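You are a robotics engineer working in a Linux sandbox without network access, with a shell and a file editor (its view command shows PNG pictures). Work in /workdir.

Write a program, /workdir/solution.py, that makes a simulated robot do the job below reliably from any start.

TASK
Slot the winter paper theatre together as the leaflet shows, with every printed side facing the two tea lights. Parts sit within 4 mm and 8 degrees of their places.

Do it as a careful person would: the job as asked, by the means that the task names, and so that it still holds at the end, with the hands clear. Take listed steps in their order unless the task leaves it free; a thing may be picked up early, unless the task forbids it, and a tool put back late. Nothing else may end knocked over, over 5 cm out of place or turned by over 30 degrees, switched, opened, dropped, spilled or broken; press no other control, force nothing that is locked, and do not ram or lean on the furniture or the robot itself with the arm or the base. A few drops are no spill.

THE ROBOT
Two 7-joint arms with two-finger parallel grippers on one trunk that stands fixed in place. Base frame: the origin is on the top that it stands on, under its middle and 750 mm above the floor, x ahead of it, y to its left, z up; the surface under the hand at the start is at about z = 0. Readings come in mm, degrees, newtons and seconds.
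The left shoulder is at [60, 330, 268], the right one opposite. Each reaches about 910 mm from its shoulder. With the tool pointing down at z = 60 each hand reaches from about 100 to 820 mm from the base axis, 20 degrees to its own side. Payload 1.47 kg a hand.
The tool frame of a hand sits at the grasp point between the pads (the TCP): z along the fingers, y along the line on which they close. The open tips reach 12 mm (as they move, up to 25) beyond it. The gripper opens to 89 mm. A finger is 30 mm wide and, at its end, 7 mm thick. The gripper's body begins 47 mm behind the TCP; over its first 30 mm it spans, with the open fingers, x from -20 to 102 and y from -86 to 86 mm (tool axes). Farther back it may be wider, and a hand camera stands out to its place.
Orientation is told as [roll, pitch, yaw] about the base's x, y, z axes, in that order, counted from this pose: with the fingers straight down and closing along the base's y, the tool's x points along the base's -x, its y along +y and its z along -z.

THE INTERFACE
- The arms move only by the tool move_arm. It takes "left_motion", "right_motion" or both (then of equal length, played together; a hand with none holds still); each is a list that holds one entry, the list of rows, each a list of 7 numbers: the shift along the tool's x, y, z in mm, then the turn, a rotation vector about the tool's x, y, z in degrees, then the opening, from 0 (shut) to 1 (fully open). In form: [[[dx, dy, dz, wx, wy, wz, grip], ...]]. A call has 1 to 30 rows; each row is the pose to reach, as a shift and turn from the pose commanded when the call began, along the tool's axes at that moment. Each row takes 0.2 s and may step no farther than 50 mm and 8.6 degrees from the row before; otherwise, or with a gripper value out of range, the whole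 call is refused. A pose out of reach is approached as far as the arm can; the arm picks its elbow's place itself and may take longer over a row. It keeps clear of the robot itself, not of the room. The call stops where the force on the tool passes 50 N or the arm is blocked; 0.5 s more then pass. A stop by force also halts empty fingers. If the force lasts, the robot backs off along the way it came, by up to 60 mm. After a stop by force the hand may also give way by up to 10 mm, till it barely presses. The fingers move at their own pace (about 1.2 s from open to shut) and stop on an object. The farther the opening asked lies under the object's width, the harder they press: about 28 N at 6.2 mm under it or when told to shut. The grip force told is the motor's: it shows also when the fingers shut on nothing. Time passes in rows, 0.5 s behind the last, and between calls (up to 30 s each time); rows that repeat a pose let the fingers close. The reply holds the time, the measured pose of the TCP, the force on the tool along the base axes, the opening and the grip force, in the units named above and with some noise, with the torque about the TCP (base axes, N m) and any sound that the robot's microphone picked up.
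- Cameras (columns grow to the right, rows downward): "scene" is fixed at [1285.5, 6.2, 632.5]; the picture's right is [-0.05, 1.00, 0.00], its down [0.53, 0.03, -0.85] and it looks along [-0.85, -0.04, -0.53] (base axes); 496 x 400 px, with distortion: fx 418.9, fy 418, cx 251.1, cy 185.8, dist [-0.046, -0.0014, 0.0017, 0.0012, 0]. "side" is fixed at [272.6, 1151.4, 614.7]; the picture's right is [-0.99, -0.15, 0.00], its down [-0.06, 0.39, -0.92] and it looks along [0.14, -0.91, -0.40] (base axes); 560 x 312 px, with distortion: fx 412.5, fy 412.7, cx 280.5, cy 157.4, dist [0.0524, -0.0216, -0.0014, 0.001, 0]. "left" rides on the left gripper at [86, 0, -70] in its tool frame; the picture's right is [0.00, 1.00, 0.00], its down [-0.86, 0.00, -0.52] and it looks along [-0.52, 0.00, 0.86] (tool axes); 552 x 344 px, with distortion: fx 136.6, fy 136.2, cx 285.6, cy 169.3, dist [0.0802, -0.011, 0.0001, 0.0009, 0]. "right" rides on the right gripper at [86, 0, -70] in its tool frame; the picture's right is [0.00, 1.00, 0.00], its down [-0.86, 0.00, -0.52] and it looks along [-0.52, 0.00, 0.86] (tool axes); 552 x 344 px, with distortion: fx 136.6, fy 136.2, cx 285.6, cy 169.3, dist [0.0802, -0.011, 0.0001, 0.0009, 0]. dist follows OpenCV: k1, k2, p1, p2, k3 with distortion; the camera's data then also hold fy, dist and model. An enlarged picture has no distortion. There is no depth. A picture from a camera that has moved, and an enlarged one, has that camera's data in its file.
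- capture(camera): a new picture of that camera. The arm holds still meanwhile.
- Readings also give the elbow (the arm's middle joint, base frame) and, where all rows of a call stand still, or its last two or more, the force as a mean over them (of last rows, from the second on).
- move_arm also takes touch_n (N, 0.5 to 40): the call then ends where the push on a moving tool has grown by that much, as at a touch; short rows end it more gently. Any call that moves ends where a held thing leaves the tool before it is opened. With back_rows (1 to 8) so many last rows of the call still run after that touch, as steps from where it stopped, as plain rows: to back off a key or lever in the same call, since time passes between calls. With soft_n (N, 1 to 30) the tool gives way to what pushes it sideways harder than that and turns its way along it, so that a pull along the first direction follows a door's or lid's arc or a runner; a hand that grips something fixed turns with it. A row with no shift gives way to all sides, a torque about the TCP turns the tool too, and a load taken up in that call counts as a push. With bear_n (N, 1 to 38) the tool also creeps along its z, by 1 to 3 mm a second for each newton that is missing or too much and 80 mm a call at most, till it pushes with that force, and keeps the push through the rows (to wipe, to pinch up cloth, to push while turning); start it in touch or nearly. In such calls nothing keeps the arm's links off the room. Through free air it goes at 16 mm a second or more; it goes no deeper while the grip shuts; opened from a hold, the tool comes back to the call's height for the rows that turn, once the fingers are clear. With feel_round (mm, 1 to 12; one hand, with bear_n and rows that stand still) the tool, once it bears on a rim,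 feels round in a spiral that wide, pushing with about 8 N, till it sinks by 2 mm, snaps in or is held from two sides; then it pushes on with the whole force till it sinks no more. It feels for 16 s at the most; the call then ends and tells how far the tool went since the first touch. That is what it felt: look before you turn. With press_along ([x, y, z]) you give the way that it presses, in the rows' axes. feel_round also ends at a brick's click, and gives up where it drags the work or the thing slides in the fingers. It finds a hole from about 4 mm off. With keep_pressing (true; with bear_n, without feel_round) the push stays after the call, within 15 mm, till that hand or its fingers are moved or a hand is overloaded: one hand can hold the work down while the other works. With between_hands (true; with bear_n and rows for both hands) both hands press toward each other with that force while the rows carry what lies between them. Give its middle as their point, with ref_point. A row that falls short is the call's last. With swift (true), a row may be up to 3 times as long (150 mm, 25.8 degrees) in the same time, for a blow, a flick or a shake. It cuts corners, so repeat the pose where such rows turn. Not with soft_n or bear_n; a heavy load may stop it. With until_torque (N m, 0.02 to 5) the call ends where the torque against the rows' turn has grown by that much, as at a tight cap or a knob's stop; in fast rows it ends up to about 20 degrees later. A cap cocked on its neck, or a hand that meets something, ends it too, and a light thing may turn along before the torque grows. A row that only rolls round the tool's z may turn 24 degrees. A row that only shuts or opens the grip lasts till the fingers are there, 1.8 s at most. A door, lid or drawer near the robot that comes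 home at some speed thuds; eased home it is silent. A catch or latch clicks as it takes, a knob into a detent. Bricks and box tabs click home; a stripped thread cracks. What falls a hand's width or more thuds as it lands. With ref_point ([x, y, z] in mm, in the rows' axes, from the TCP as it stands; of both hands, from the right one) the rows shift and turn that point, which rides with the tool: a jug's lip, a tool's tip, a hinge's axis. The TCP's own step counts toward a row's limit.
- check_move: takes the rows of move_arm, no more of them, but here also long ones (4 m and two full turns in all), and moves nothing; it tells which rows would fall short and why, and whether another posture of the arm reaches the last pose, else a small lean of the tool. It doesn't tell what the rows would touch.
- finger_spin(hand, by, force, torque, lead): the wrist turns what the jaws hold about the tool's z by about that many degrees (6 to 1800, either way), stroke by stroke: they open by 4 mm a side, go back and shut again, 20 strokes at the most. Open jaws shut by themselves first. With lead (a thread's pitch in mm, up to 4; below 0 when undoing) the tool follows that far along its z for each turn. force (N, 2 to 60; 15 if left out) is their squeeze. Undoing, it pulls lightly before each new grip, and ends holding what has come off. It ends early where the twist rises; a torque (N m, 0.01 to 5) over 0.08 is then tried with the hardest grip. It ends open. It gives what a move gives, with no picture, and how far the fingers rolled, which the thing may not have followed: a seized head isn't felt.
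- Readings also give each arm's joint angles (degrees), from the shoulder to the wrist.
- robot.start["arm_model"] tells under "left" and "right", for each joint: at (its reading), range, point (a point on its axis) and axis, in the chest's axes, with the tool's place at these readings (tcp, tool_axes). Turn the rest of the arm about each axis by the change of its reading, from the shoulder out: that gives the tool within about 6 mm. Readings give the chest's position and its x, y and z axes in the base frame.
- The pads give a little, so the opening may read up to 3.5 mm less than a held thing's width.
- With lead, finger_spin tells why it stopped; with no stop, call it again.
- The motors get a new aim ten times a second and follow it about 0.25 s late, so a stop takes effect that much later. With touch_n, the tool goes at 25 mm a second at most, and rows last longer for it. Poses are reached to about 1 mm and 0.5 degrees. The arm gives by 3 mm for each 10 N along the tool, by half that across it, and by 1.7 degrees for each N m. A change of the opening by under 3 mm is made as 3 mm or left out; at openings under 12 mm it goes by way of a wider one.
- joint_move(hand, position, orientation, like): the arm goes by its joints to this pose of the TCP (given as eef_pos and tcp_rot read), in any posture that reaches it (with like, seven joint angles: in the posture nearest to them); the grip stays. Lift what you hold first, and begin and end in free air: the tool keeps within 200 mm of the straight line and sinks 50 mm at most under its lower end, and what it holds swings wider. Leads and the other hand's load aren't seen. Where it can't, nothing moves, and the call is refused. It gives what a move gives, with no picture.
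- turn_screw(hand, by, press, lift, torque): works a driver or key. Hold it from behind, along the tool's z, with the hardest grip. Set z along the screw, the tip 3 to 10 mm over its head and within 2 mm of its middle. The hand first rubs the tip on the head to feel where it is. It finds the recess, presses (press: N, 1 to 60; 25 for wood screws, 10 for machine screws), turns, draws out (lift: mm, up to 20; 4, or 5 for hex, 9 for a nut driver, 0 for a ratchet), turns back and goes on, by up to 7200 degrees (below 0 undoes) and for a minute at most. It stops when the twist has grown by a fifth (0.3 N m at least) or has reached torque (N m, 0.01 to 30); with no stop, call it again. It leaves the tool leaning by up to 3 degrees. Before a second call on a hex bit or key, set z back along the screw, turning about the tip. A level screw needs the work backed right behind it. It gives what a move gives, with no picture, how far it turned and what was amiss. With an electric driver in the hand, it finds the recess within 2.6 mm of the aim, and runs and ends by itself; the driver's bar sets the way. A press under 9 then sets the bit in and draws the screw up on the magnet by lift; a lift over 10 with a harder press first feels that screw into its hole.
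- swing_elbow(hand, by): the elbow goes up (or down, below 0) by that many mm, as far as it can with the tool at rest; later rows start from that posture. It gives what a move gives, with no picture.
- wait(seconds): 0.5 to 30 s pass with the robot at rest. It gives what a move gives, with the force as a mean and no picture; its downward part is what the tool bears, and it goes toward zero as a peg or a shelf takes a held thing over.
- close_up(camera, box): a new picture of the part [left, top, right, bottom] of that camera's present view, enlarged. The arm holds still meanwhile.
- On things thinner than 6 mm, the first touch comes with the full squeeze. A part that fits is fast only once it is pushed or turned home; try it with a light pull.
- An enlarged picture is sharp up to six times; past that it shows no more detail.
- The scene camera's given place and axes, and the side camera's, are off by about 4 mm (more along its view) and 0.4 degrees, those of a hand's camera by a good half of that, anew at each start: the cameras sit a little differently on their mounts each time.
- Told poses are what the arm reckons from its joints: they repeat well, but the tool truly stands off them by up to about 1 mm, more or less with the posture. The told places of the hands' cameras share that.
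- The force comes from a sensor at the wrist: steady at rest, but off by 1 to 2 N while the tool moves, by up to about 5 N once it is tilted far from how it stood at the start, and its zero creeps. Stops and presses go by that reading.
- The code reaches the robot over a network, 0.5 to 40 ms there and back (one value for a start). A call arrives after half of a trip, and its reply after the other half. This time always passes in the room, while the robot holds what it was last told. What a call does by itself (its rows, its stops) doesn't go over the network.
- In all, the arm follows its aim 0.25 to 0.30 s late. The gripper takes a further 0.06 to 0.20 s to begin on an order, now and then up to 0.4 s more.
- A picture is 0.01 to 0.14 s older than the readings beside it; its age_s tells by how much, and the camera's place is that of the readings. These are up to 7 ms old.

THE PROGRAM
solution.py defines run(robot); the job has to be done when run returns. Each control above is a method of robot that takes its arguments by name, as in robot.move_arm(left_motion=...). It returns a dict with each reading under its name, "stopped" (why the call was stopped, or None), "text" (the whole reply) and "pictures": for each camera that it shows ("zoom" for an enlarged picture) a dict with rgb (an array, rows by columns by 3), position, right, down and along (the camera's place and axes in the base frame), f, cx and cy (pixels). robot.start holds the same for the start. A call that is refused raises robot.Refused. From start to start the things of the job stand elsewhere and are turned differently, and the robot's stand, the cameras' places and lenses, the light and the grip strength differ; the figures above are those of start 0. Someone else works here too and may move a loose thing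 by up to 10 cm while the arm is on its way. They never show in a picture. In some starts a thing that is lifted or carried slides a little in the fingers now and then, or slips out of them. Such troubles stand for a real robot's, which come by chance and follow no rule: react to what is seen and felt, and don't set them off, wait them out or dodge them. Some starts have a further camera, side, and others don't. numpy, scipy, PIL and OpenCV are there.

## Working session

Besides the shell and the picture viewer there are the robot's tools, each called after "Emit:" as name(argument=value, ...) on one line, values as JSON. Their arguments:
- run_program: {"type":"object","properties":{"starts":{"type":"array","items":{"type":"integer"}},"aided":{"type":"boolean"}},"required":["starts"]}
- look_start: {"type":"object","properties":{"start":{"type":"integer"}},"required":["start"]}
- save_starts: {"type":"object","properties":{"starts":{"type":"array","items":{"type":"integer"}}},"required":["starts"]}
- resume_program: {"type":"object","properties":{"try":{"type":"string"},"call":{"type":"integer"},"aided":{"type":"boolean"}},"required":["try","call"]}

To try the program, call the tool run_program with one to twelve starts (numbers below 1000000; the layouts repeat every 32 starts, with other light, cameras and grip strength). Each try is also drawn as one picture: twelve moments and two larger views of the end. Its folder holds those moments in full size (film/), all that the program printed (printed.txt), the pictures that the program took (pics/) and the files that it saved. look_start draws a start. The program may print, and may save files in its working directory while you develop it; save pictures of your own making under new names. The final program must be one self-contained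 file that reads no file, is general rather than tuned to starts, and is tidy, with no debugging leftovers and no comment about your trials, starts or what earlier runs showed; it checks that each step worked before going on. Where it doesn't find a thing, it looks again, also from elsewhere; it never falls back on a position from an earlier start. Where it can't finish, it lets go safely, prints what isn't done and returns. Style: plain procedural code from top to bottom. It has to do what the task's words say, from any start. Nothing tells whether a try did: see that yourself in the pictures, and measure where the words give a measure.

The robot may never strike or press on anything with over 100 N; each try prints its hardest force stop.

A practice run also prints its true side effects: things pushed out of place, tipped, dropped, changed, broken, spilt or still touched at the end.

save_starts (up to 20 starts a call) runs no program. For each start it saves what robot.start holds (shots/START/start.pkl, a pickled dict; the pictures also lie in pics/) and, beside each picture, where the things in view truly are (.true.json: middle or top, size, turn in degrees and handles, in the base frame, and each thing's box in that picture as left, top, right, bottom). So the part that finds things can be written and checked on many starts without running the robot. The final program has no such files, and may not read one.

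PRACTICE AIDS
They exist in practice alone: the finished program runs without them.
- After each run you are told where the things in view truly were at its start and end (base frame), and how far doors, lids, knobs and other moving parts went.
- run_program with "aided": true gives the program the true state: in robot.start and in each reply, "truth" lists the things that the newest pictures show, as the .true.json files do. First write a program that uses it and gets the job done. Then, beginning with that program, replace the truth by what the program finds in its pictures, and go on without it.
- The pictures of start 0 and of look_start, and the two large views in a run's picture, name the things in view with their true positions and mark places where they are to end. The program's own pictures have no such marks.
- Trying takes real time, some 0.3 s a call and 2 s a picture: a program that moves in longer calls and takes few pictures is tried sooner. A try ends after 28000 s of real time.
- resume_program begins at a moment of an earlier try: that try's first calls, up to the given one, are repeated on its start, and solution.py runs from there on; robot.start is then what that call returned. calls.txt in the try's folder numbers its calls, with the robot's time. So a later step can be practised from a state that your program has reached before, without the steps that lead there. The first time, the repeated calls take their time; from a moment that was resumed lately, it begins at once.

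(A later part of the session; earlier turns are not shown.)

```bash
cd /workdir && ls && wc -l src/* && cat build.sh
```

```text
__pycache__
build.sh
dev
mont.py
pics
runs
shots
solution.py
src
start0
truth.py
v
    26 src/10_head.py
    90 src/20_geom.py
    40 src/22_kit.py
    67 src/23_shapes.py
    76 src/25_look.py
    41 src/30_find.py
   103 src/32_fit.py
   108 src/40_arm.py
   225 src/50_move.py
   304 src/55_see.py
   232 src/57_loose.py
    54 src/58_light.py
   106 src/60_plan.py
   137 src/62_handle.py
   325 src/64_recover.py
    73 src/65_stage.py
   130 src/66_job.py
  2137 total
#!/bin/bash
cd /workdir
if [ "$1" = final ]; then cat src/*.py | grep -v '# debug$' > solution.py; else cat src/*.py dev/debug.py $1 > solution.py; fi
python -m py_compile solution.py && wc -l solution.py
```

```bash
cd /workdir && cat src/10_head.py src/20_geom.py src/22_kit.py src/23_shapes.py
```

```text
"""Slots the winter paper theatre together in the order of its leaflet.

Lengths are in mm and angles in degrees. A pose is a 4 x 4 matrix in the base frame. A card's own frame has its
origin in the middle of its lower edge, x along that edge, z up and the printed side toward -y. The front of the
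stage, with the tea lights, is toward -y as well.
"""
from contextlib import suppress
from functools import cache
from itertools import cycle, islice

import cv2
import numpy as np
from numpy.linalg import inv, norm
from scipy.ndimage import gaussian_filter
from scipy.optimize import least_squares
from scipy.spatial.transform import Rotation

HANDS = ("left", "right")


class Unfinished(Exception):
    """Why the job cannot go on."""


class Dropped(Exception):
    """The part has left the fingers."""


# ---------------------------------------------------------------- poses and pictures

def pose(x=0.0, y=0.0, z=0.0, yaw=0.0, pitch=0.0, roll=0.0):
    result = np.eye(4)
    if yaw or pitch or roll:
        result[:3, :3] = Rotation.from_euler("xyz", [roll, pitch, yaw], degrees=True).as_matrix()
    result[:3, 3] = x, y, z
    return result


def twist(six):
    """The pose made of a shift and a rotation vector."""
    result = pose(*six[:3])
    result[:3, :3] = Rotation.from_rotvec(six[3:], degrees=True).as_matrix()
    return result


def untwist(frame):
    return np.r_[frame[:3, 3], Rotation.from_matrix(frame[:3, :3]).as_rotvec(degrees=True)]


def yaw_of(frame):
    return np.degrees(np.arctan2(-frame[0, 1], frame[1, 1]))


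def at(frame, points):
    return np.asarray(points, float) @ frame[:3, :3].T + frame[:3, 3]


def grid(*axes):
    return np.stack(np.meshgrid(*axes, indexing="ij"), -1).reshape(-1, len(axes)).astype(float)


def span(reach, step):
    return np.arange(-round(reach / step), round(reach / step) + 1) * step


def ring(radius, z, count):
    angles = np.arange(count) * 2 * np.pi / count
    return np.c_[radius * np.cos(angles), radius * np.sin(angles), np.full(count, z)]


def as_view(picture):
    """A picture together with its camera's pose (x right, y down, z along the view)."""
    frame = pose(*picture["position"])
    frame[:3, :3] = Rotation.from_matrix(np.c_[picture["right"], picture["down"], picture["along"]]).as_matrix()
    return {**picture, "pose": frame, "rgb": picture["rgb"].astype(np.float32)}


def project(view, points):
    """Pixel columns and rows of points; what lies behind the camera falls outside the picture."""
    to_camera = inv(view["pose"]).astype(np.float32)
    x, y, z = np.moveaxis(np.asarray(points, np.float32) @ to_camera[:3, :3].T + to_camera[:3, 3], -1, 0)
    ahead = z > 0.3 * np.abs(x) + 0.3 * np.abs(y)
    x, y = x / np.where(ahead, z, 1), y / np.where(ahead, z, 1)
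    if view.get("dist") is not None:
        square = np.minimum(x * x + y * y, 6)
        scale = 1 + square * (float(view["dist"][0]) + square * float(view["dist"][1]))
        x, y = x * scale, y * scale
    return (np.where(ahead, float(view["f"]) * x + float(view["cx"]), np.float32(-99)),
            float(view.get("fy", view["f"])) * y + float(view["cy"]))


def sample(view, image, points):
    """The values of an image of that view where the points show; zero outside it."""
    columns, rows = (a.reshape(-1, a.shape[-1]) for a in project(view, points))
    return cv2.remap(image, columns, rows, cv2.INTER_LINEAR).reshape(points.shape[:-1] + image.shape[2:])


def in_view(view, points):
    columns, rows = project(view, points)
    height, width = view["rgb"].shape[:2]
    return (columns > 2) & (columns < width - 3) & (rows > 2) & (rows < height - 3)


def placed(frame, shifts, points):
    """The points of a thing at `frame` after each of the shifts (x, y, yaw) in its own axes."""
    cos, sin = np.cos(np.radians(shifts[:, 2:])), np.sin(np.radians(shifts[:, 2:]))
    x, y, z = points.T
    moved = np.stack([shifts[:, :1] + cos * x - sin * y, shifts[:, 1:2] + sin * x + cos * y, z + 0 * cos], -1)
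    return at(frame, moved)


def best_shifts(score, shifts, count=1):
    """The shifts that score highest, and their scores."""
    scores = np.concatenate([score(shifts[i:i + 4000]) for i in range(0, len(shifts), 4000)])
    order = np.argsort(-scores)[:count]
    return shifts[order], scores[order]


# ---------------------------------------------------------------- the kit

def card(rack, in_rack, on_stage, width, height, grip, sink=12, foot=20, jaws=(20, 0, 14)):
    """A card: where it stands in its rack (x, y, yaw) and on the stage (x, y, z, yaw), its size, how high over its
    lower edge the finger tips take it, how deep it sinks into its place, the width of its foot, and the jaws'
    opening to come over it, to hold it and to let go of it."""
    return {"rack": rack, "in_rack": pose(*in_rack[:2], 5, in_rack[2]), "on_stage": pose(*on_stage), "width": width,
            "height": height, "grip": grip, "sink": sink, "foot": foot, "jaws": jaws}


def panel(in_rack, on_stage):
    return card("panel rack", (0, in_rack, 0), (0, on_stage, 6), 150, 112, 92, foot=150)


# All parts, in the order of the leaflet.
CARDS = {
    "cottage": card("figure rack", (-35, -23.5, 0), (22, 70, 6), 42, 64, 32),
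    "deer": card("figure rack", (35, -23.5, 0), (-16, 40, 6), 42, 58, 26),
    "fox": card("figure rack", (0, -78.5, 0), (26, 10, 6), 44, 48, 24),
    "snowman": card("figure rack", (65, -78.5, 0), (-40, -20, 6), 24, 57, 28),
    "night sky": panel(80, 85),
    "hill": panel(-40, 55),
    "forest": panel(40, 25),
    "icicles": panel(-80, -5),
    "curtain": panel(0, -35),
    "first comb": card("panel rack", (154, 0, 90), (-64, 25, 102, 90), 140, 30, 18.5, 16, 140),
    "second comb": card("panel rack", (118, 0, 90), (64, 25, 102, 90), 140, 30, 18.5, 16, 140),
    "moon crest": card("figure rack", (0, 78.5, 0), (0, 85, 120), 146, 48, 11, foot=146),
    "star crest": card("figure rack", (0, 31.5, 0), (0, -35, 120), 146, 45, 13, foot=146),
    "sleigh": card("figure rack", (-65, -78.5, 0), (0, -70, 6), 42, 35, 20, jaws=(52, 35, 50)),
}
LIGHTS = {name: {"on_stage": pose(x, -70, 12), "height": 35, "grip": 7, "sink": 6, "jaws": (52, 31.5, 47)}
          for name, x in (("first tea light", -62), ("second tea light", 62))}
PARTS = {**CARDS, **LIGHTS}
PANELS = ("night sky", "hill", "forest", "icicles", "curtain")
COMBS = ("first comb", "second comb")
CRESTS = ("moon crest", "star crest")
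PLAY = 5  # how far a panel's top can lean either way in its slot


def polygon(*numbers):
    return np.reshape(numbers, (-1, 2)).astype(float)


def mirrored(*numbers):
    """The corners of a symmetric outline, from those of its right half."""
    return np.r_[polygon(*numbers), polygon(*numbers)[::-1] * [-1, 1]]


TAB = (-10, 12, -10, 2, -8.5, 0, 8.5, 0, 10, 2, 10, 12)
CREST_FOOT = (60, 0, 62.3, 3, 62.3, 6, 65.7, 6, 65.7, 3, 68, 0, 73, 0, 73, 14)
PANEL = mirrored(73.5, 0, 75, 2, 75, 112, 68.5, 112, 65.7, 109, 65.7, 104, 62.3, 104, 62.3, 109, 59.5, 112)
COMB = mirrored(1.7, 8, 1.7, 3, 4, 0, 26, 0, 28.3, 3, 28.3, 8, 31.7, 8, 31.7, 3, 34, 0, 56, 0, 58.3, 3, 58.3, 8, 61.7, 8,
                61.7, 3, 64, 0, 70, 0, 70, 30, 64, 30, 61.7, 27, 61.7, 24, 58.3, 24, 58.3, 27, 56, 30)

# Each card's outline as corners (x, z), anticlockwise from the front, and then its window, clockwise.
SHAPES = {
    "cottage": [polygon(*TAB, 17, 12, 17, 42, 21, 42, 13, 51, 13, 62, 7, 62, 7, 57.5, 0, 64, -21, 42, -17, 42, -17, 12)],
    "deer": [polygon(*TAB, 15, 12, 15, 15, 13, 15, 14, 33, 17, 39, -4, 38, -7, 47, -2, 57, -6, 57, -10, 51.5, -13, 58,
                     -17, 57, -13.5, 48, -21, 44, -20, 41, -13, 41, -11, 15, -15, 15, -15, 12),
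             polygon(-7, 15, -6, 27, 7, 27, 9, 15)],
    "fox": [polygon(*TAB, 13, 12, 20, 20, 20, 33, 14, 28, 10, 20.5, 6, 30, 1, 36, 2, 48, -3, 43, -8, 43, -13, 48,
                    -13, 38, -9, 32, -12, 12)],
    "snowman": [mirrored(*TAB[6:], 12, 12, 12, 15, 8, 15, 10.5, 18, 12, 24, 10.5, 30, 5.5, 36, 8, 41, 5.5, 47, 9, 47,
                         9, 49.5, 5, 49.5, 5, 57)],
    "night sky": [PANEL],
    "hill": [PANEL, polygon(-62, 98, 62, 98, 62, 47, 40, 29, 9, 27, -15, 37, -40, 53, -62, 61)],
    "forest": [PANEL, polygon(-62, 98, 62, 98, 62, 67, 56, 82, 47, 60, 51, 60, 43.5, 42, 48, 42, 40.5, 25, -38, 25,
                              -46, 44, -41, 44, -49.5, 65, -45.5, 65, -55, 90, -62, 72)],
    "icicles": [PANEL, polygon(-62, 98, -43, 98, -38, 82, -33, 98, -29, 98, -24, 88, -19, 98, -13, 98, -8, 86, -3, 98,
                               9, 98, 14, 90, 19, 98, 25, 98, 30, 84, 35, 98, 62, 98, 62, 34, 48, 28, 24, 22, -22, 22.5,
                               -62, 33)],
    "curtain": [PANEL, mirrored(55, 20.5, 59, 48, 55, 70, 42, 88, 22, 95, 1, 97)[::-1]],
    "first comb": [COMB],
    "second comb": [COMB],
    "moon crest": [np.r_[np.roll(mirrored(*CREST_FOOT), 8, 0), polygon(
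        42, 14, 47, 21, 48, 28, 47, 35, 43, 41, 37, 45, 29, 46.5, 34, 40, 35.5, 33, 31, 23.5, 26, 20.5, 20, 19.5, 13, 21,
        18, 14, 10, 14, 8, 18, 2, 21, -6, 22, -16, 20.5, -24, 24.5, -34, 26, -44, 25, -52, 20.5, -54.5, 14)]],
    "star crest": [mirrored(*CREST_FOOT, 48, 14, 22, 22, 9, 22, 8.5, 25, 16, 33, 5, 35, 0.1, 45)],
    "sleigh": [polygon(*TAB, 17, 12, 22, 18, 21, 30, 16, 30, 12, 24, -6, 24, -11, 34, -20, 35, -16, 18, -19, 12)],
}

# Rectangles that together cover a crest more closely than one does: from x, to x, height.
BLOCKS = {"moon crest": ((-73, 73, 14), (-55, 10, 26), (13, 48, 47)), "star crest": ((-73, 73, 14), (-45, 45, 22), (-16, 16, 45))}

# Where a card that lies flat can be pinched edge to edge: the middle of the pads (x, z), the angle of the line on
# which they close, and the width between them.
AT_TAB = (0, -4.5, 0, 20)
AT_BARS = [(x, z, 0, 13) for x in (-68.5, 68.5) for z in (80, 66, 52)]
AT_TOP = [(x, 105, 90, 14) for x in (-30, 0, 30)]
PINCHES = {
    "cottage": [AT_TAB, (0, 24, 0, 34), (0, 32, 90, 64)],
    "deer": [AT_TAB, (0, 6, 0, 30), (-4, 29, 90, 58)],
    "fox": [AT_TAB, (3.5, 28, 0, 33), (-4, 24, 90, 48)],
    "snowman": [AT_TAB, (0, 19, 0, 24), (0, 28.5, 90, 57)],
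    "night sky": [(side * x, z, -side * angle, 12) for side in (-1, 1) for x, z, angle in ((75.6, 120.1, 20), (78.1, 119.7, 30))],
    "hill": AT_BARS[:1] + AT_BARS[3:5] + AT_TOP + [(24, 14.4, 90, 28.8)],
    "forest": AT_TOP + [(x, 12.5, 90, 25) for x in (-16, 18)],
    "icicles": AT_BARS + [(0, 11.2, 90, 22.4)],
    "curtain": [(x, 48, 0, 18.6) for x in (-65.7, 65.7)] + [(0, 103.7, 90, 16.6)] + [(x, 10.2, 90, 20.5) for x in (-34, 0, 34)],
    **dict.fromkeys(COMBS, [(x, 15, 90, 30) for x in (-60, -45, -15, 15, 45, 60)]),
    "moon crest": [(-72, 7, 90, 14), (67, 7, 90, 14), (-34, 13, 90, 26), (-4, 11, 90, 22)],
    "star crest": [(x, 7, 90, 14) for x in (-65, 65)] + [(x, 11, 90, 22) for x in (-33, 33)] + [(0, 22.5, 90, 45)],
    "sleigh": [AT_TAB, (1, 25, 10, 40), (-6, 17.5, 90, 35)],
}
```

```bash
cd /workdir && cat src/25_look.py src/30_find.py src/32_fit.py src/40_arm.py
```

```text
LEAFLET_LEAN = pose(z=4, roll=-30)

# The wooden plates of the racks, in which the cards stand: middle (x, y) and half sizes.
PLATES = {"figure rack": [(0, 0, 85, 95)], "panel rack": [(0, 0, 83, 100), (136, 0, 30, 80)]}
# The trays that carry them: middle (x, y) and half sizes.
TRAYS = {"figure rack": (20, -44, 135, 155), "panel rack": (42, 18, 135, 155)}

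# Colours as log(red / green), log(blue / green) and log(green), each less that of the table top: mean and spread.
COLOURS = {
    "white": ((0.0, 0.01, 0.1), (0.035, 0.045, 0.22)),
    "blue": ((-0.1, 0.13, -0.05), (0.045, 0.06, 0.25)),
    "lilac": ((0.01, 0.12, 0.0), (0.035, 0.045, 0.2)),
    "wood": ((0.13, -0.26, -0.12), (0.06, 0.11, 0.25)),
    "flame": ((0.05, -0.27, 0.0), (0.04, 0.1, 0.2)),
    "navy": ((-0.2, 0.55, -1.3), (0.2, 0.25, 0.6)),
}

# Where each thing shows a colour, in its own frame: (colour, weight, points). A weight below 0 forbids the colour.
MARKS = {
    "stage": [
        ("blue", 0.6, grid(span(84, 28), span(90, 30), [18])),
        ("blue", -0.6, np.r_[grid([-116, 116], span(90, 30), [0]), grid(span(90, 30), [-121, 121], [0])])],
    "figure rack": [
        ("wood", 0.5, grid(span(76, 38), [-87, -50, 5, 55, 88], [13])),
        ("lilac", 0.3, np.r_[grid([-100, 100, 130], span(90, 45), [5]), grid(span(90, 45), [-110, -175], [5])]),
        ("white", 0.2, np.r_[grid([-135, 165], span(90, 45) - 40, [0]), grid(span(90, 45), [-212, 128], [0])])],
    "panel rack": [
        ("wood", 0.4, np.r_[grid([-79, 79], [-94, -60, -20, 20, 60, 94], [13]), grid([136], span(70, 20), [13])]),
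        ("lilac", 0.4, np.r_[grid(span(110, 37) + 45, [-118, 122, 155], [5]), grid([95], span(90, 45), [5])]),
        ("white", 0.2, np.r_[grid([-108, 198], span(120, 40) + 20, [0]), grid(span(90, 45) + 45, [-150, 190], [0])])],
    "leaflet": [
        ("white", 0.7, at(LEAFLET_LEAN, np.r_[grid(span(200, 100), [0], [28, 50, 115, 140, 200, 235]),
                                              grid([-150, -50, 50, 150], [0], [5, 172]),
                                              grid([100, 150, 195], [0], [290])])),
        ("white", -0.7, at(LEAFLET_LEAN, grid([-162, -138, -62, -38, 38, 62, 138, 162], [0],
                                              [35, 55, 120, 140, 207, 225])))],
    "tea light": [("flame", 0.5, ring(1.5, 25, 4)), ("white", 1.0, ring(12, 19, 12))],
}
NIGHT_SKY_MARK = ("navy", 0.25, grid(span(60, 20), [80], [92, 108]))

# The tones in which each thing shows, lit or in shade: mean, and the spreads of the colour and of the brightness.
WHITE, DARK = (0, 0.04, 0.05, 0.025, 0.22), (0.02, 0.11, -1.4, 0.05, 0.45)
PAINTS = {
    "table": [(0, 0, 0, 0.015, 0.07), (0.005, -0.01, -0.25, 0.02, 0.25)],
    "stage": [(-0.09, 0.15, -0.17, 0.02, 0.2), DARK],
    "tray": [(0.02, 0.145, -0.17, 0.02, 0.2)],
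    "wood": [(0.14, -0.24, -0.2, 0.045, 0.22), (0.2, -0.3, -1.0, 0.1, 0.5)],
    "paper": [(0, 0, 0.1, 0.02, 0.15), WHITE, (0, 0, -0.7, 0.3, 0.6)],
    "robot": [WHITE, (0, 0.04, -1.3, 0.08, 0.7)],
    "cottage": [(0.1, -0.56, -0.15, 0.08, 0.3), WHITE],
    "deer": [(0.42, -0.35, -0.8, 0.07, 0.3)],
    "fox": [(0.5, -0.6, -0.5, 0.09, 0.3)],
    "snowman": [WHITE, DARK],
    "night sky": [(-0.16, 0.53, -1.3, 0.1, 0.35)],
    "hill": [(-0.19, 0.17, -0.15, 0.035, 0.3)],
    "forest": [(-0.43, -0.28, -0.6, 0.09, 0.4)],
    "icicles": [WHITE],
    "curtain": [(0.83, 0, -1.05, 0.12, 0.35)],
    "moon crest": [(0.01, 0.05, -0.2, 0.022, 0.28), (0.02, -0.12, 0.05, 0.04, 0.22)],
    "star crest": [(0.16, -0.66, -0.2, 0.08, 0.3)],
    "sleigh": [(-0.75, 0.04, -0.45, 0.17, 0.3)],
    **dict.fromkeys(COMBS, [DARK]),
    **dict.fromkeys(LIGHTS, [(0, 0, 0.1, 0.02, 0.18), (0, 0, 0.1, 0.02, 0.18), (0.05, 0, -0.45, 0.03, 0.2), (0.05, -0.3, 0.05, 0.05, 0.2)]),
}

# Where the outline hardly tells the front from the back, the print does: its spots (x, z), whether they are brighter
# (1) or darker (-1) than the card, and a step (x, z) that leads from a spot to plain card on either side.
PRINTS = {
    "cottage": (grid([-6.5], [16, 22, 28]), -1, (7, 0)),
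    "snowman": (grid([-2, 0, 2], [34.3]), -1, (0, 3.5)),
    "night sky": (polygon(4.4, 57.7, 57, 62.7, 43.3, 55.7, 14.9, 81.6, 33.5, 47.5, -3, 55, -25.8, 74.8), 1, (0, 4.5)),
    "forest": (grid([-54, 54], [31.5, 49.5, 67.5]), 1, (0, 4)),
    "curtain": (grid(span(60, 30), [15.3, 100.5]), 1, (0, 3)),
    "star crest": (grid([-48, -36, -24, -12, 12, 24, 36, 48], [8.8]), -1, (0, 4)),
}


# ---------------------------------------------------------------- finding things roughly, by colour

def tones_of(view):
    """Each pixel's log(red / green), log(blue / green) and log(green)."""
    logs = np.log(cv2.GaussianBlur(view["rgb"], (0, 0), 0.7) + 3)
    return np.dstack([logs[..., 0] - logs[..., 1], logs[..., 2] - logs[..., 1], logs[..., 1]])


def commonest(tones):
    """The commonest of the brighter tones."""
    tones = tones[tones[:, 2] >= np.percentile(tones[:, 2], 90) - 0.4]
    tried = tones[::len(tones) // 400 + 1]
    return tried[(norm((tried[:, None] - tones[None]) / [0.025, 0.025, 0.15], axis=2) < 1).sum(1).argmax()]


def colour_maps(view):
    """For each named colour, how well each pixel matches it, with the table top taken as white."""
    tones, top = tones_of(view), grid(np.arange(50, 750, 15), np.arange(-650, 650, 15), [0])
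    tones -= commonest(sample(view, tones, top[None])[0][in_view(view, top)])
    return {name: np.exp(-0.5 * (((tones - mean) / spread) ** 2).sum(2)).astype(np.float32)
            for name, (mean, spread) in COLOURS.items()}


def find_by_colour(view, marks, around, reach, taken=(), apart=260, step=16, yaws=range(0, 360, 10)):
    """The pose near `around` at which a thing's coloured marks fit the view best, and how well (0 to 1)."""
    maps = colour_maps(view)

    def score(shifts):
        shares = [sample(view, maps[colour], placed(around, shifts, points)).mean(1) for colour, _, points in marks]
        return np.prod([(share if mark[1] > 0 else 1 - share) ** abs(mark[1]) for share, mark in zip(shares, marks)], 0)

    shifts = grid(span(reach, step), span(reach, step), yaws)
    for other in taken:
        shifts = shifts[norm(shifts[:, :2] - (inv(around) @ other)[:2, 3], axis=1) > apart]
    shifts, _ = best_shifts(score, shifts, 30)
    for size, count in ((step / 2, 10), (step / 4, 5), (step / 8, 1)):
        nearby = grid(span(2, 1), span(2, 1), span(1, 0.5) * (len(yaws) > 1)) * size
        shifts, scores = best_shifts(score, np.unique((shifts[:, None] + nearby).reshape(-1, 3), axis=0), count)
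    return around @ pose(*shifts[0, :2], 0, shifts[0, 2]), scores[0]


# ---------------------------------------------------------------- measuring things exactly, by their edges

BRIGHTER, WARMER = np.ones(3) / 3, np.array([1.0, 0, -1])


def outline(corners, tint, spacing=3.0, face=(0, 0, 1)):
    """Samples along a line of corners, each with its point, its normal (to the right, seen from `face`), its
    direction, and the tint: the weights of red, green and blue that step up by 1 or more along that normal."""
    samples = []
    for start, end in zip(np.array(corners[:-1], float), np.array(corners[1:], float)):
        along, count = (end - start) / norm(end - start), max(1, round(norm(end - start) / spacing))
        samples += [(start + (end - start) * (i + 0.5) / count, np.cross(along, face), along, tint)
                    for i in range(count)]
    return np.array(samples)


def rectangle(x, y, z, half_x, half_y, tint, spacing=3.0):
    corners = [(x + i * half_x, y + j * half_y, z) for i, j in ((-1, -1), (1, -1), (1, 1), (-1, 1), (-1, -1))]
    return outline(corners, tint, spacing)


def plate_edges(eye, x, y, top, bottom, half_x, half_y, tint):
    """A plate's silhouette from `eye`: the upper edge of the far sides and the lower edge of the near ones."""
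    samples = rectangle(x, y, top, half_x, half_y, tint)
    samples[((eye - samples[:, 0]) * samples[:, 1]).sum(1) > 0, 0, 2] = bottom
    return samples


def hidden(eye, points, boxes):
    """Which of the points lie behind one of the boxes."""
    boxes = np.asarray(boxes)
    start = np.einsum("bi,bij->bj", eye - boxes[:, :3, 3], boxes[:, :3, :3])
    way = np.einsum("ni,bij->nbj", points - eye, boxes[:, :3, :3]) + 1e-9
    ends = np.array([(side * (boxes[:, 3, :3] + 1.5) - start) / way for side in (-1, 1)])
    enter, leave = ends.min(0).max(2), ends.max(0).min(2)
    return ((enter < leave) & (enter > 0) & (enter < 1)).any(1)


def edge_score(view, frame, edges, shifts, width):
    """For each shift of the thing, the mean evidence for its edges, from -1 to 1."""
    inner, outer = (sample(view, view["rgb"], placed(frame, shifts, edges[:, 0] + side * width * edges[:, 1]))
                    for side in (-1, 1))
    return np.clip(((outer - inner) * edges[:, 3]).sum(2) / 2, -1, 1).mean(1)


def edge_offsets(view, frame, edges, reach):
    """How far along its normal each edge shows from its place, and whether it shows at all."""
    steps = span(reach + 0.75, 0.15)
    profile = sum(sample(view, view["rgb"], at(frame, (edges[:, 0] + i * edges[:, 2])[:, None]
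                                                + steps[:, None] * edges[:, None, 1])) for i in (-0.8, 0, 0.8))
    profile = cv2.GaussianBlur((profile * edges[:, None, 3]).sum(2) / 3, (5, 1), 1.2)
    rise = profile[:, 8:] - profile[:, :-8]
    peak, rows = rise[:, 1:-1].argmax(1) + 1, np.arange(len(edges))
    before, top, after = (rise[rows, peak + i] for i in (-1, 0, 1))
    offsets = steps[peak + 4] + 0.15 * np.clip((before - after) / (2 * (before - 2 * top + after) - 1e-9), -1, 1)
    return offsets, (top > 0.5) & (top >= np.maximum(before, after))


def offset_slopes(view, frame, edges, moved):
    """How the edges' offsets grow with a twist of the frame `moved`, were the edges to go with it."""
    points, normals, alongs = at(frame, edges[:, 0]), edges[:, 1] @ frame[:3, :3].T, edges[:, 2] @ frame[:3, :3].T
    planes = np.cross(alongs, points - view["pose"][:3, 3])
    planes /= (planes * normals).sum(1, keepdims=True)
    return np.c_[planes @ moved[:3, :3], np.radians(np.cross(points - moved[:3, 3], planes) @ moved[:3, :3])]


def solve_robustly(slopes, offsets, expected, spreads, scale):
    """The change that explains most of the offsets, held toward `expected` where they tell little."""
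    change = np.zeros(slopes.shape[1])
    for wide in (4, 2, 1, 1, 1):
        weights = 1 / (1 + ((offsets - slopes @ change) / (wide * scale)) ** 2) ** 2
        change = np.linalg.solve(slopes.T * weights @ slopes + np.diag(1 / np.square(spreads)),
                                 slopes.T * weights @ offsets + expected / np.square(spreads))
    return change


def search_edges(view, frame, edges, reach, turn, step=2.0):
    """The pose within `reach` and `turn` of the frame at which the edges show best, and their score."""
    shifts = grid(span(reach, step), span(reach, step), span(turn, 1.2))
    shifts, _ = best_shifts(lambda rows: edge_score(view, frame, edges[::2], rows, 0.85 * step), shifts, 5)
    nearby = grid(span(2, 1) * 0.375 * step, span(2, 1) * 0.375 * step, span(0.8, 0.4) * (turn > 0))
    shifts, scores = best_shifts(lambda rows: edge_score(view, frame, edges, rows, step / 2),
                                 (shifts[:, None] + nearby).reshape(-1, 3))
    return frame @ pose(*shifts[0, :2], 0, shifts[0, 2]), scores[0]


def fit_edges(view, frame, edges, spreads, height=None):
    """Refines a pose so that the edges fit, as far as the spreads allow; a thing that stands is held to `height`."""
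    for reach in (1.8, 1.2, 0.9):
        offsets, seen = edge_offsets(view, frame, edges, reach)
        expected = [0, 0, 0 if height is None else height - frame[2, 3], 0, 0, 0]
        slopes = offset_slopes(view, frame, edges, frame)
        frame = frame @ twist(solve_robustly(slopes[seen], offsets[seen], expected, spreads, 0.4))
    return frame


def borne_out(view, frame, edges):
    """The share of the edges that show at their places, across x or across y, whichever is less."""
    offsets, seen = edge_offsets(view, frame, edges, 0.9)
    weights = edges[:, 1, :2] ** 2
    return (weights[seen & (np.abs(offsets) < 0.7)].sum(0) / (weights.sum(0) + 3)).min()


# ---------------------------------------------------------------- the arm and what it may touch

DOWN = np.diag([-1.0, 1.0, -1.0, 1.0])
# The shifts and turns that shut jaws leave open: they centre a part between them and turn it flat to their pads.
ALONG_PADS = np.diag([1, 0, 1, 0, 1, 0])


def forward(arm, joints):
    """For rows of joint angles: the tool's poses, and a point on each joint's axis and its direction."""
    turn, shift = np.tile(np.eye(3), (len(joints), 1, 1)), np.tile(arm["chest"], (len(joints), 1))
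    points, axes = [], []
    for i, change in enumerate((joints - arm["at"]).T):
        points.append(turn @ arm["point"][i] + shift)
        axes.append(turn @ arm["axis"][i])
        step = Rotation.from_rotvec(axes[i] * change[:, None], degrees=True).as_matrix()
        turn, shift = step @ turn, (step @ (shift - points[i])[..., None])[..., 0] + points[i]
    tools = np.tile(np.eye(4), (len(joints), 1, 1))
    tools[:, :3, :3], tools[:, :3, 3] = turn @ arm["tool_axes"].T, turn @ arm["tcp"] + shift
    return tools, np.stack(points, 1), np.stack(axes, 1)


def solve_joints(arm, tools):
    """Elbow-up joint angles for the tool poses, and the room that each leaves to the arm's limits in degrees."""
    tools = np.asarray(tools)
    side = -np.sign(arm["point"][0, 1])
    bearing = np.degrees(np.arctan2(*(tools[:, :2, 3] - arm["point"][0, :2]).T[::-1]))
    yaws = np.array([yaw_of(tool) for tool in tools])
    joints = np.tile([0.0, 10, -arm["swivel"], 90, 0, 80, 0], (len(tools), 1))
    joints[:, 0], joints[:, 6] = side * bearing + arm["swivel"], -side * ((yaws - bearing) % 360 - 180)
    free = [0, 1, 3, 4, 5, 6]
    for _ in range(18):
        now, points, axes = forward(arm, joints)
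        turn = Rotation.from_matrix(tools[:, :3, :3] @ now[:, :3, :3].transpose(0, 2, 1)).as_rotvec()
        miss = np.c_[tools[:, :3, 3] - now[:, :3, 3], 200 * turn]
        slopes = np.dstack([np.cross(axes, now[:, None, :3, 3] - points), 200 * axes])[:, free]
        step = np.linalg.solve(slopes @ slopes.transpose(0, 2, 1) + 200 * np.eye(6), slopes @ miss[..., None])
        joints[:, free] += np.degrees(np.clip(step[..., 0], -0.3, 0.3))
    joints[:, 6] = (joints[:, 6] + 180) % 360 - 180
    room = np.minimum(joints - arm["range"][:, 0], arm["range"][:, 1] - joints).min(1)
    room = np.minimum(room, np.minimum(joints[:, 3] - 28, joints[:, 5] - 10))
    return joints, np.where(norm(miss, axis=1) < 1, room, -norm(miss, axis=1))


def box(frame, x, y, z):
    """A box that spans these ranges of the frame: its pose, with its half sizes in the last row."""
    result = frame @ pose(sum(x) / 2, sum(y) / 2, sum(z) / 2)
    result[3, :3] = [abs(end - start) / 2 for start, end in (x, y, z)]
    return result


def top_of(each):
    return each[2, 3] + np.abs(each[2, :3]) @ each[3, :3]


def distances_to(boxes, points):
    """How far each of the points lies outside each of the boxes."""
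    boxes = np.asarray(boxes)
    inside = np.einsum("...bi,bij->...bj", points[..., None, :] - boxes[:, :3, 3], boxes[:, :3, :3])
    return norm(np.maximum(np.abs(inside) - boxes[:, 3, :3], 0), axis=-1)


def tip_reach(width):
    """How far the finger tips stand beyond the TCP at this opening."""
    return np.sqrt(55 ** 2 - (width / 2 - 8.6) ** 2) - 30


def hand_boxes(tool, width):
    tip, half = tip_reach(width), width / 2
    boxes = [box(tool, (-20, 20), (-max(52, half + 42), max(52, half + 42)), (-50, tip - 58)),
             box(tool, (-38, 38), (-52, 52), (-150, -47)),
             box(tool, (-58, 0), (-25, 25), (-122, -78)),
             box(tool, (0, 102), (-24, 24), (-92, -53))]
    for side in (-1, 1):
        for thick, back, front in ((7, 12, 0), (12, 34, 12), (18, 60, 34)):
            boxes.append(box(tool, (-15.5, 15.5), (side * half, side * (half + thick)), (tip - back, tip - front)))
    return boxes


def box_gap(ones, others):
    """The least gap between two sets of boxes, along the axes that part them; negative where they overlap."""
    a, b = np.asarray(ones)[:, None], np.asarray(others)[None]
    a_axes, b_axes = np.broadcast_arrays(a[..., :3, :3].swapaxes(2, 3), b[..., :3, :3].swapaxes(2, 3))
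    crossed = np.cross(a_axes[:, :, :, None], b_axes[:, :, None]).reshape(*a_axes.shape[:2], 9, 3)
    axes = np.concatenate([a_axes, b_axes, crossed / (norm(crossed, axis=3, keepdims=True) + 1e-9)], 2)
    gaps = (np.abs(axes @ (a - b)[..., :3, 3:])[..., 0] - (np.abs(axes @ a[..., :3, :3]) * a[..., 3:, :3]).sum(3)
            - (np.abs(axes @ b[..., :3, :3]) * b[..., 3:, :3]).sum(3))
    return np.where(norm(axes, axis=3) > 0.9, gaps, -np.inf).max(2).min()


def arm_links(arm, joints):
    """For rows of joint angles, the arm's links as rods with round ends: start, end and radius."""
    tools, points, axes = forward(arm, joints)
    upward = (points[:, 2] - points[:, 1]) / norm(arm["point"][2] - arm["point"][1])
    housing = points[:, 1] - np.sign(arm["point"][0, 1]) * 88 * axes[:, 1]
    bend = points[:, 4] + axes[:, 4] * ((points[:, 3] - points[:, 4]) * axes[:, 4]).sum(1)[:, None]
    wrist = tools[:, :3, 3] - 247 * tools[:, :3, 2]
    return [(points[:, 1], points[:, 2], 58), (points[:, 2], points[:, 3], 70), (points[:, 3], bend, 60),
            (bend, points[:, 4], 58), (points[:, 4], wrist, 62), (wrist, wrist + 110 * tools[:, :3, 2], 52)] + [
        (start - 18 * upward, start + 140 * upward, 31)
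        for start in (housing + ahead * np.cross(axes[:, 1], upward) for ahead in (-25, 25))]


def arm_gaps(arm, joints, boxes):
    """For rows of joint angles, the least gap between the arm's links and the boxes."""
    return np.min([distances_to(boxes, np.linspace(start, end, 16)).min((0, 2)) - radius
                   for start, end, radius in arm_links(arm, joints)], 0)
```

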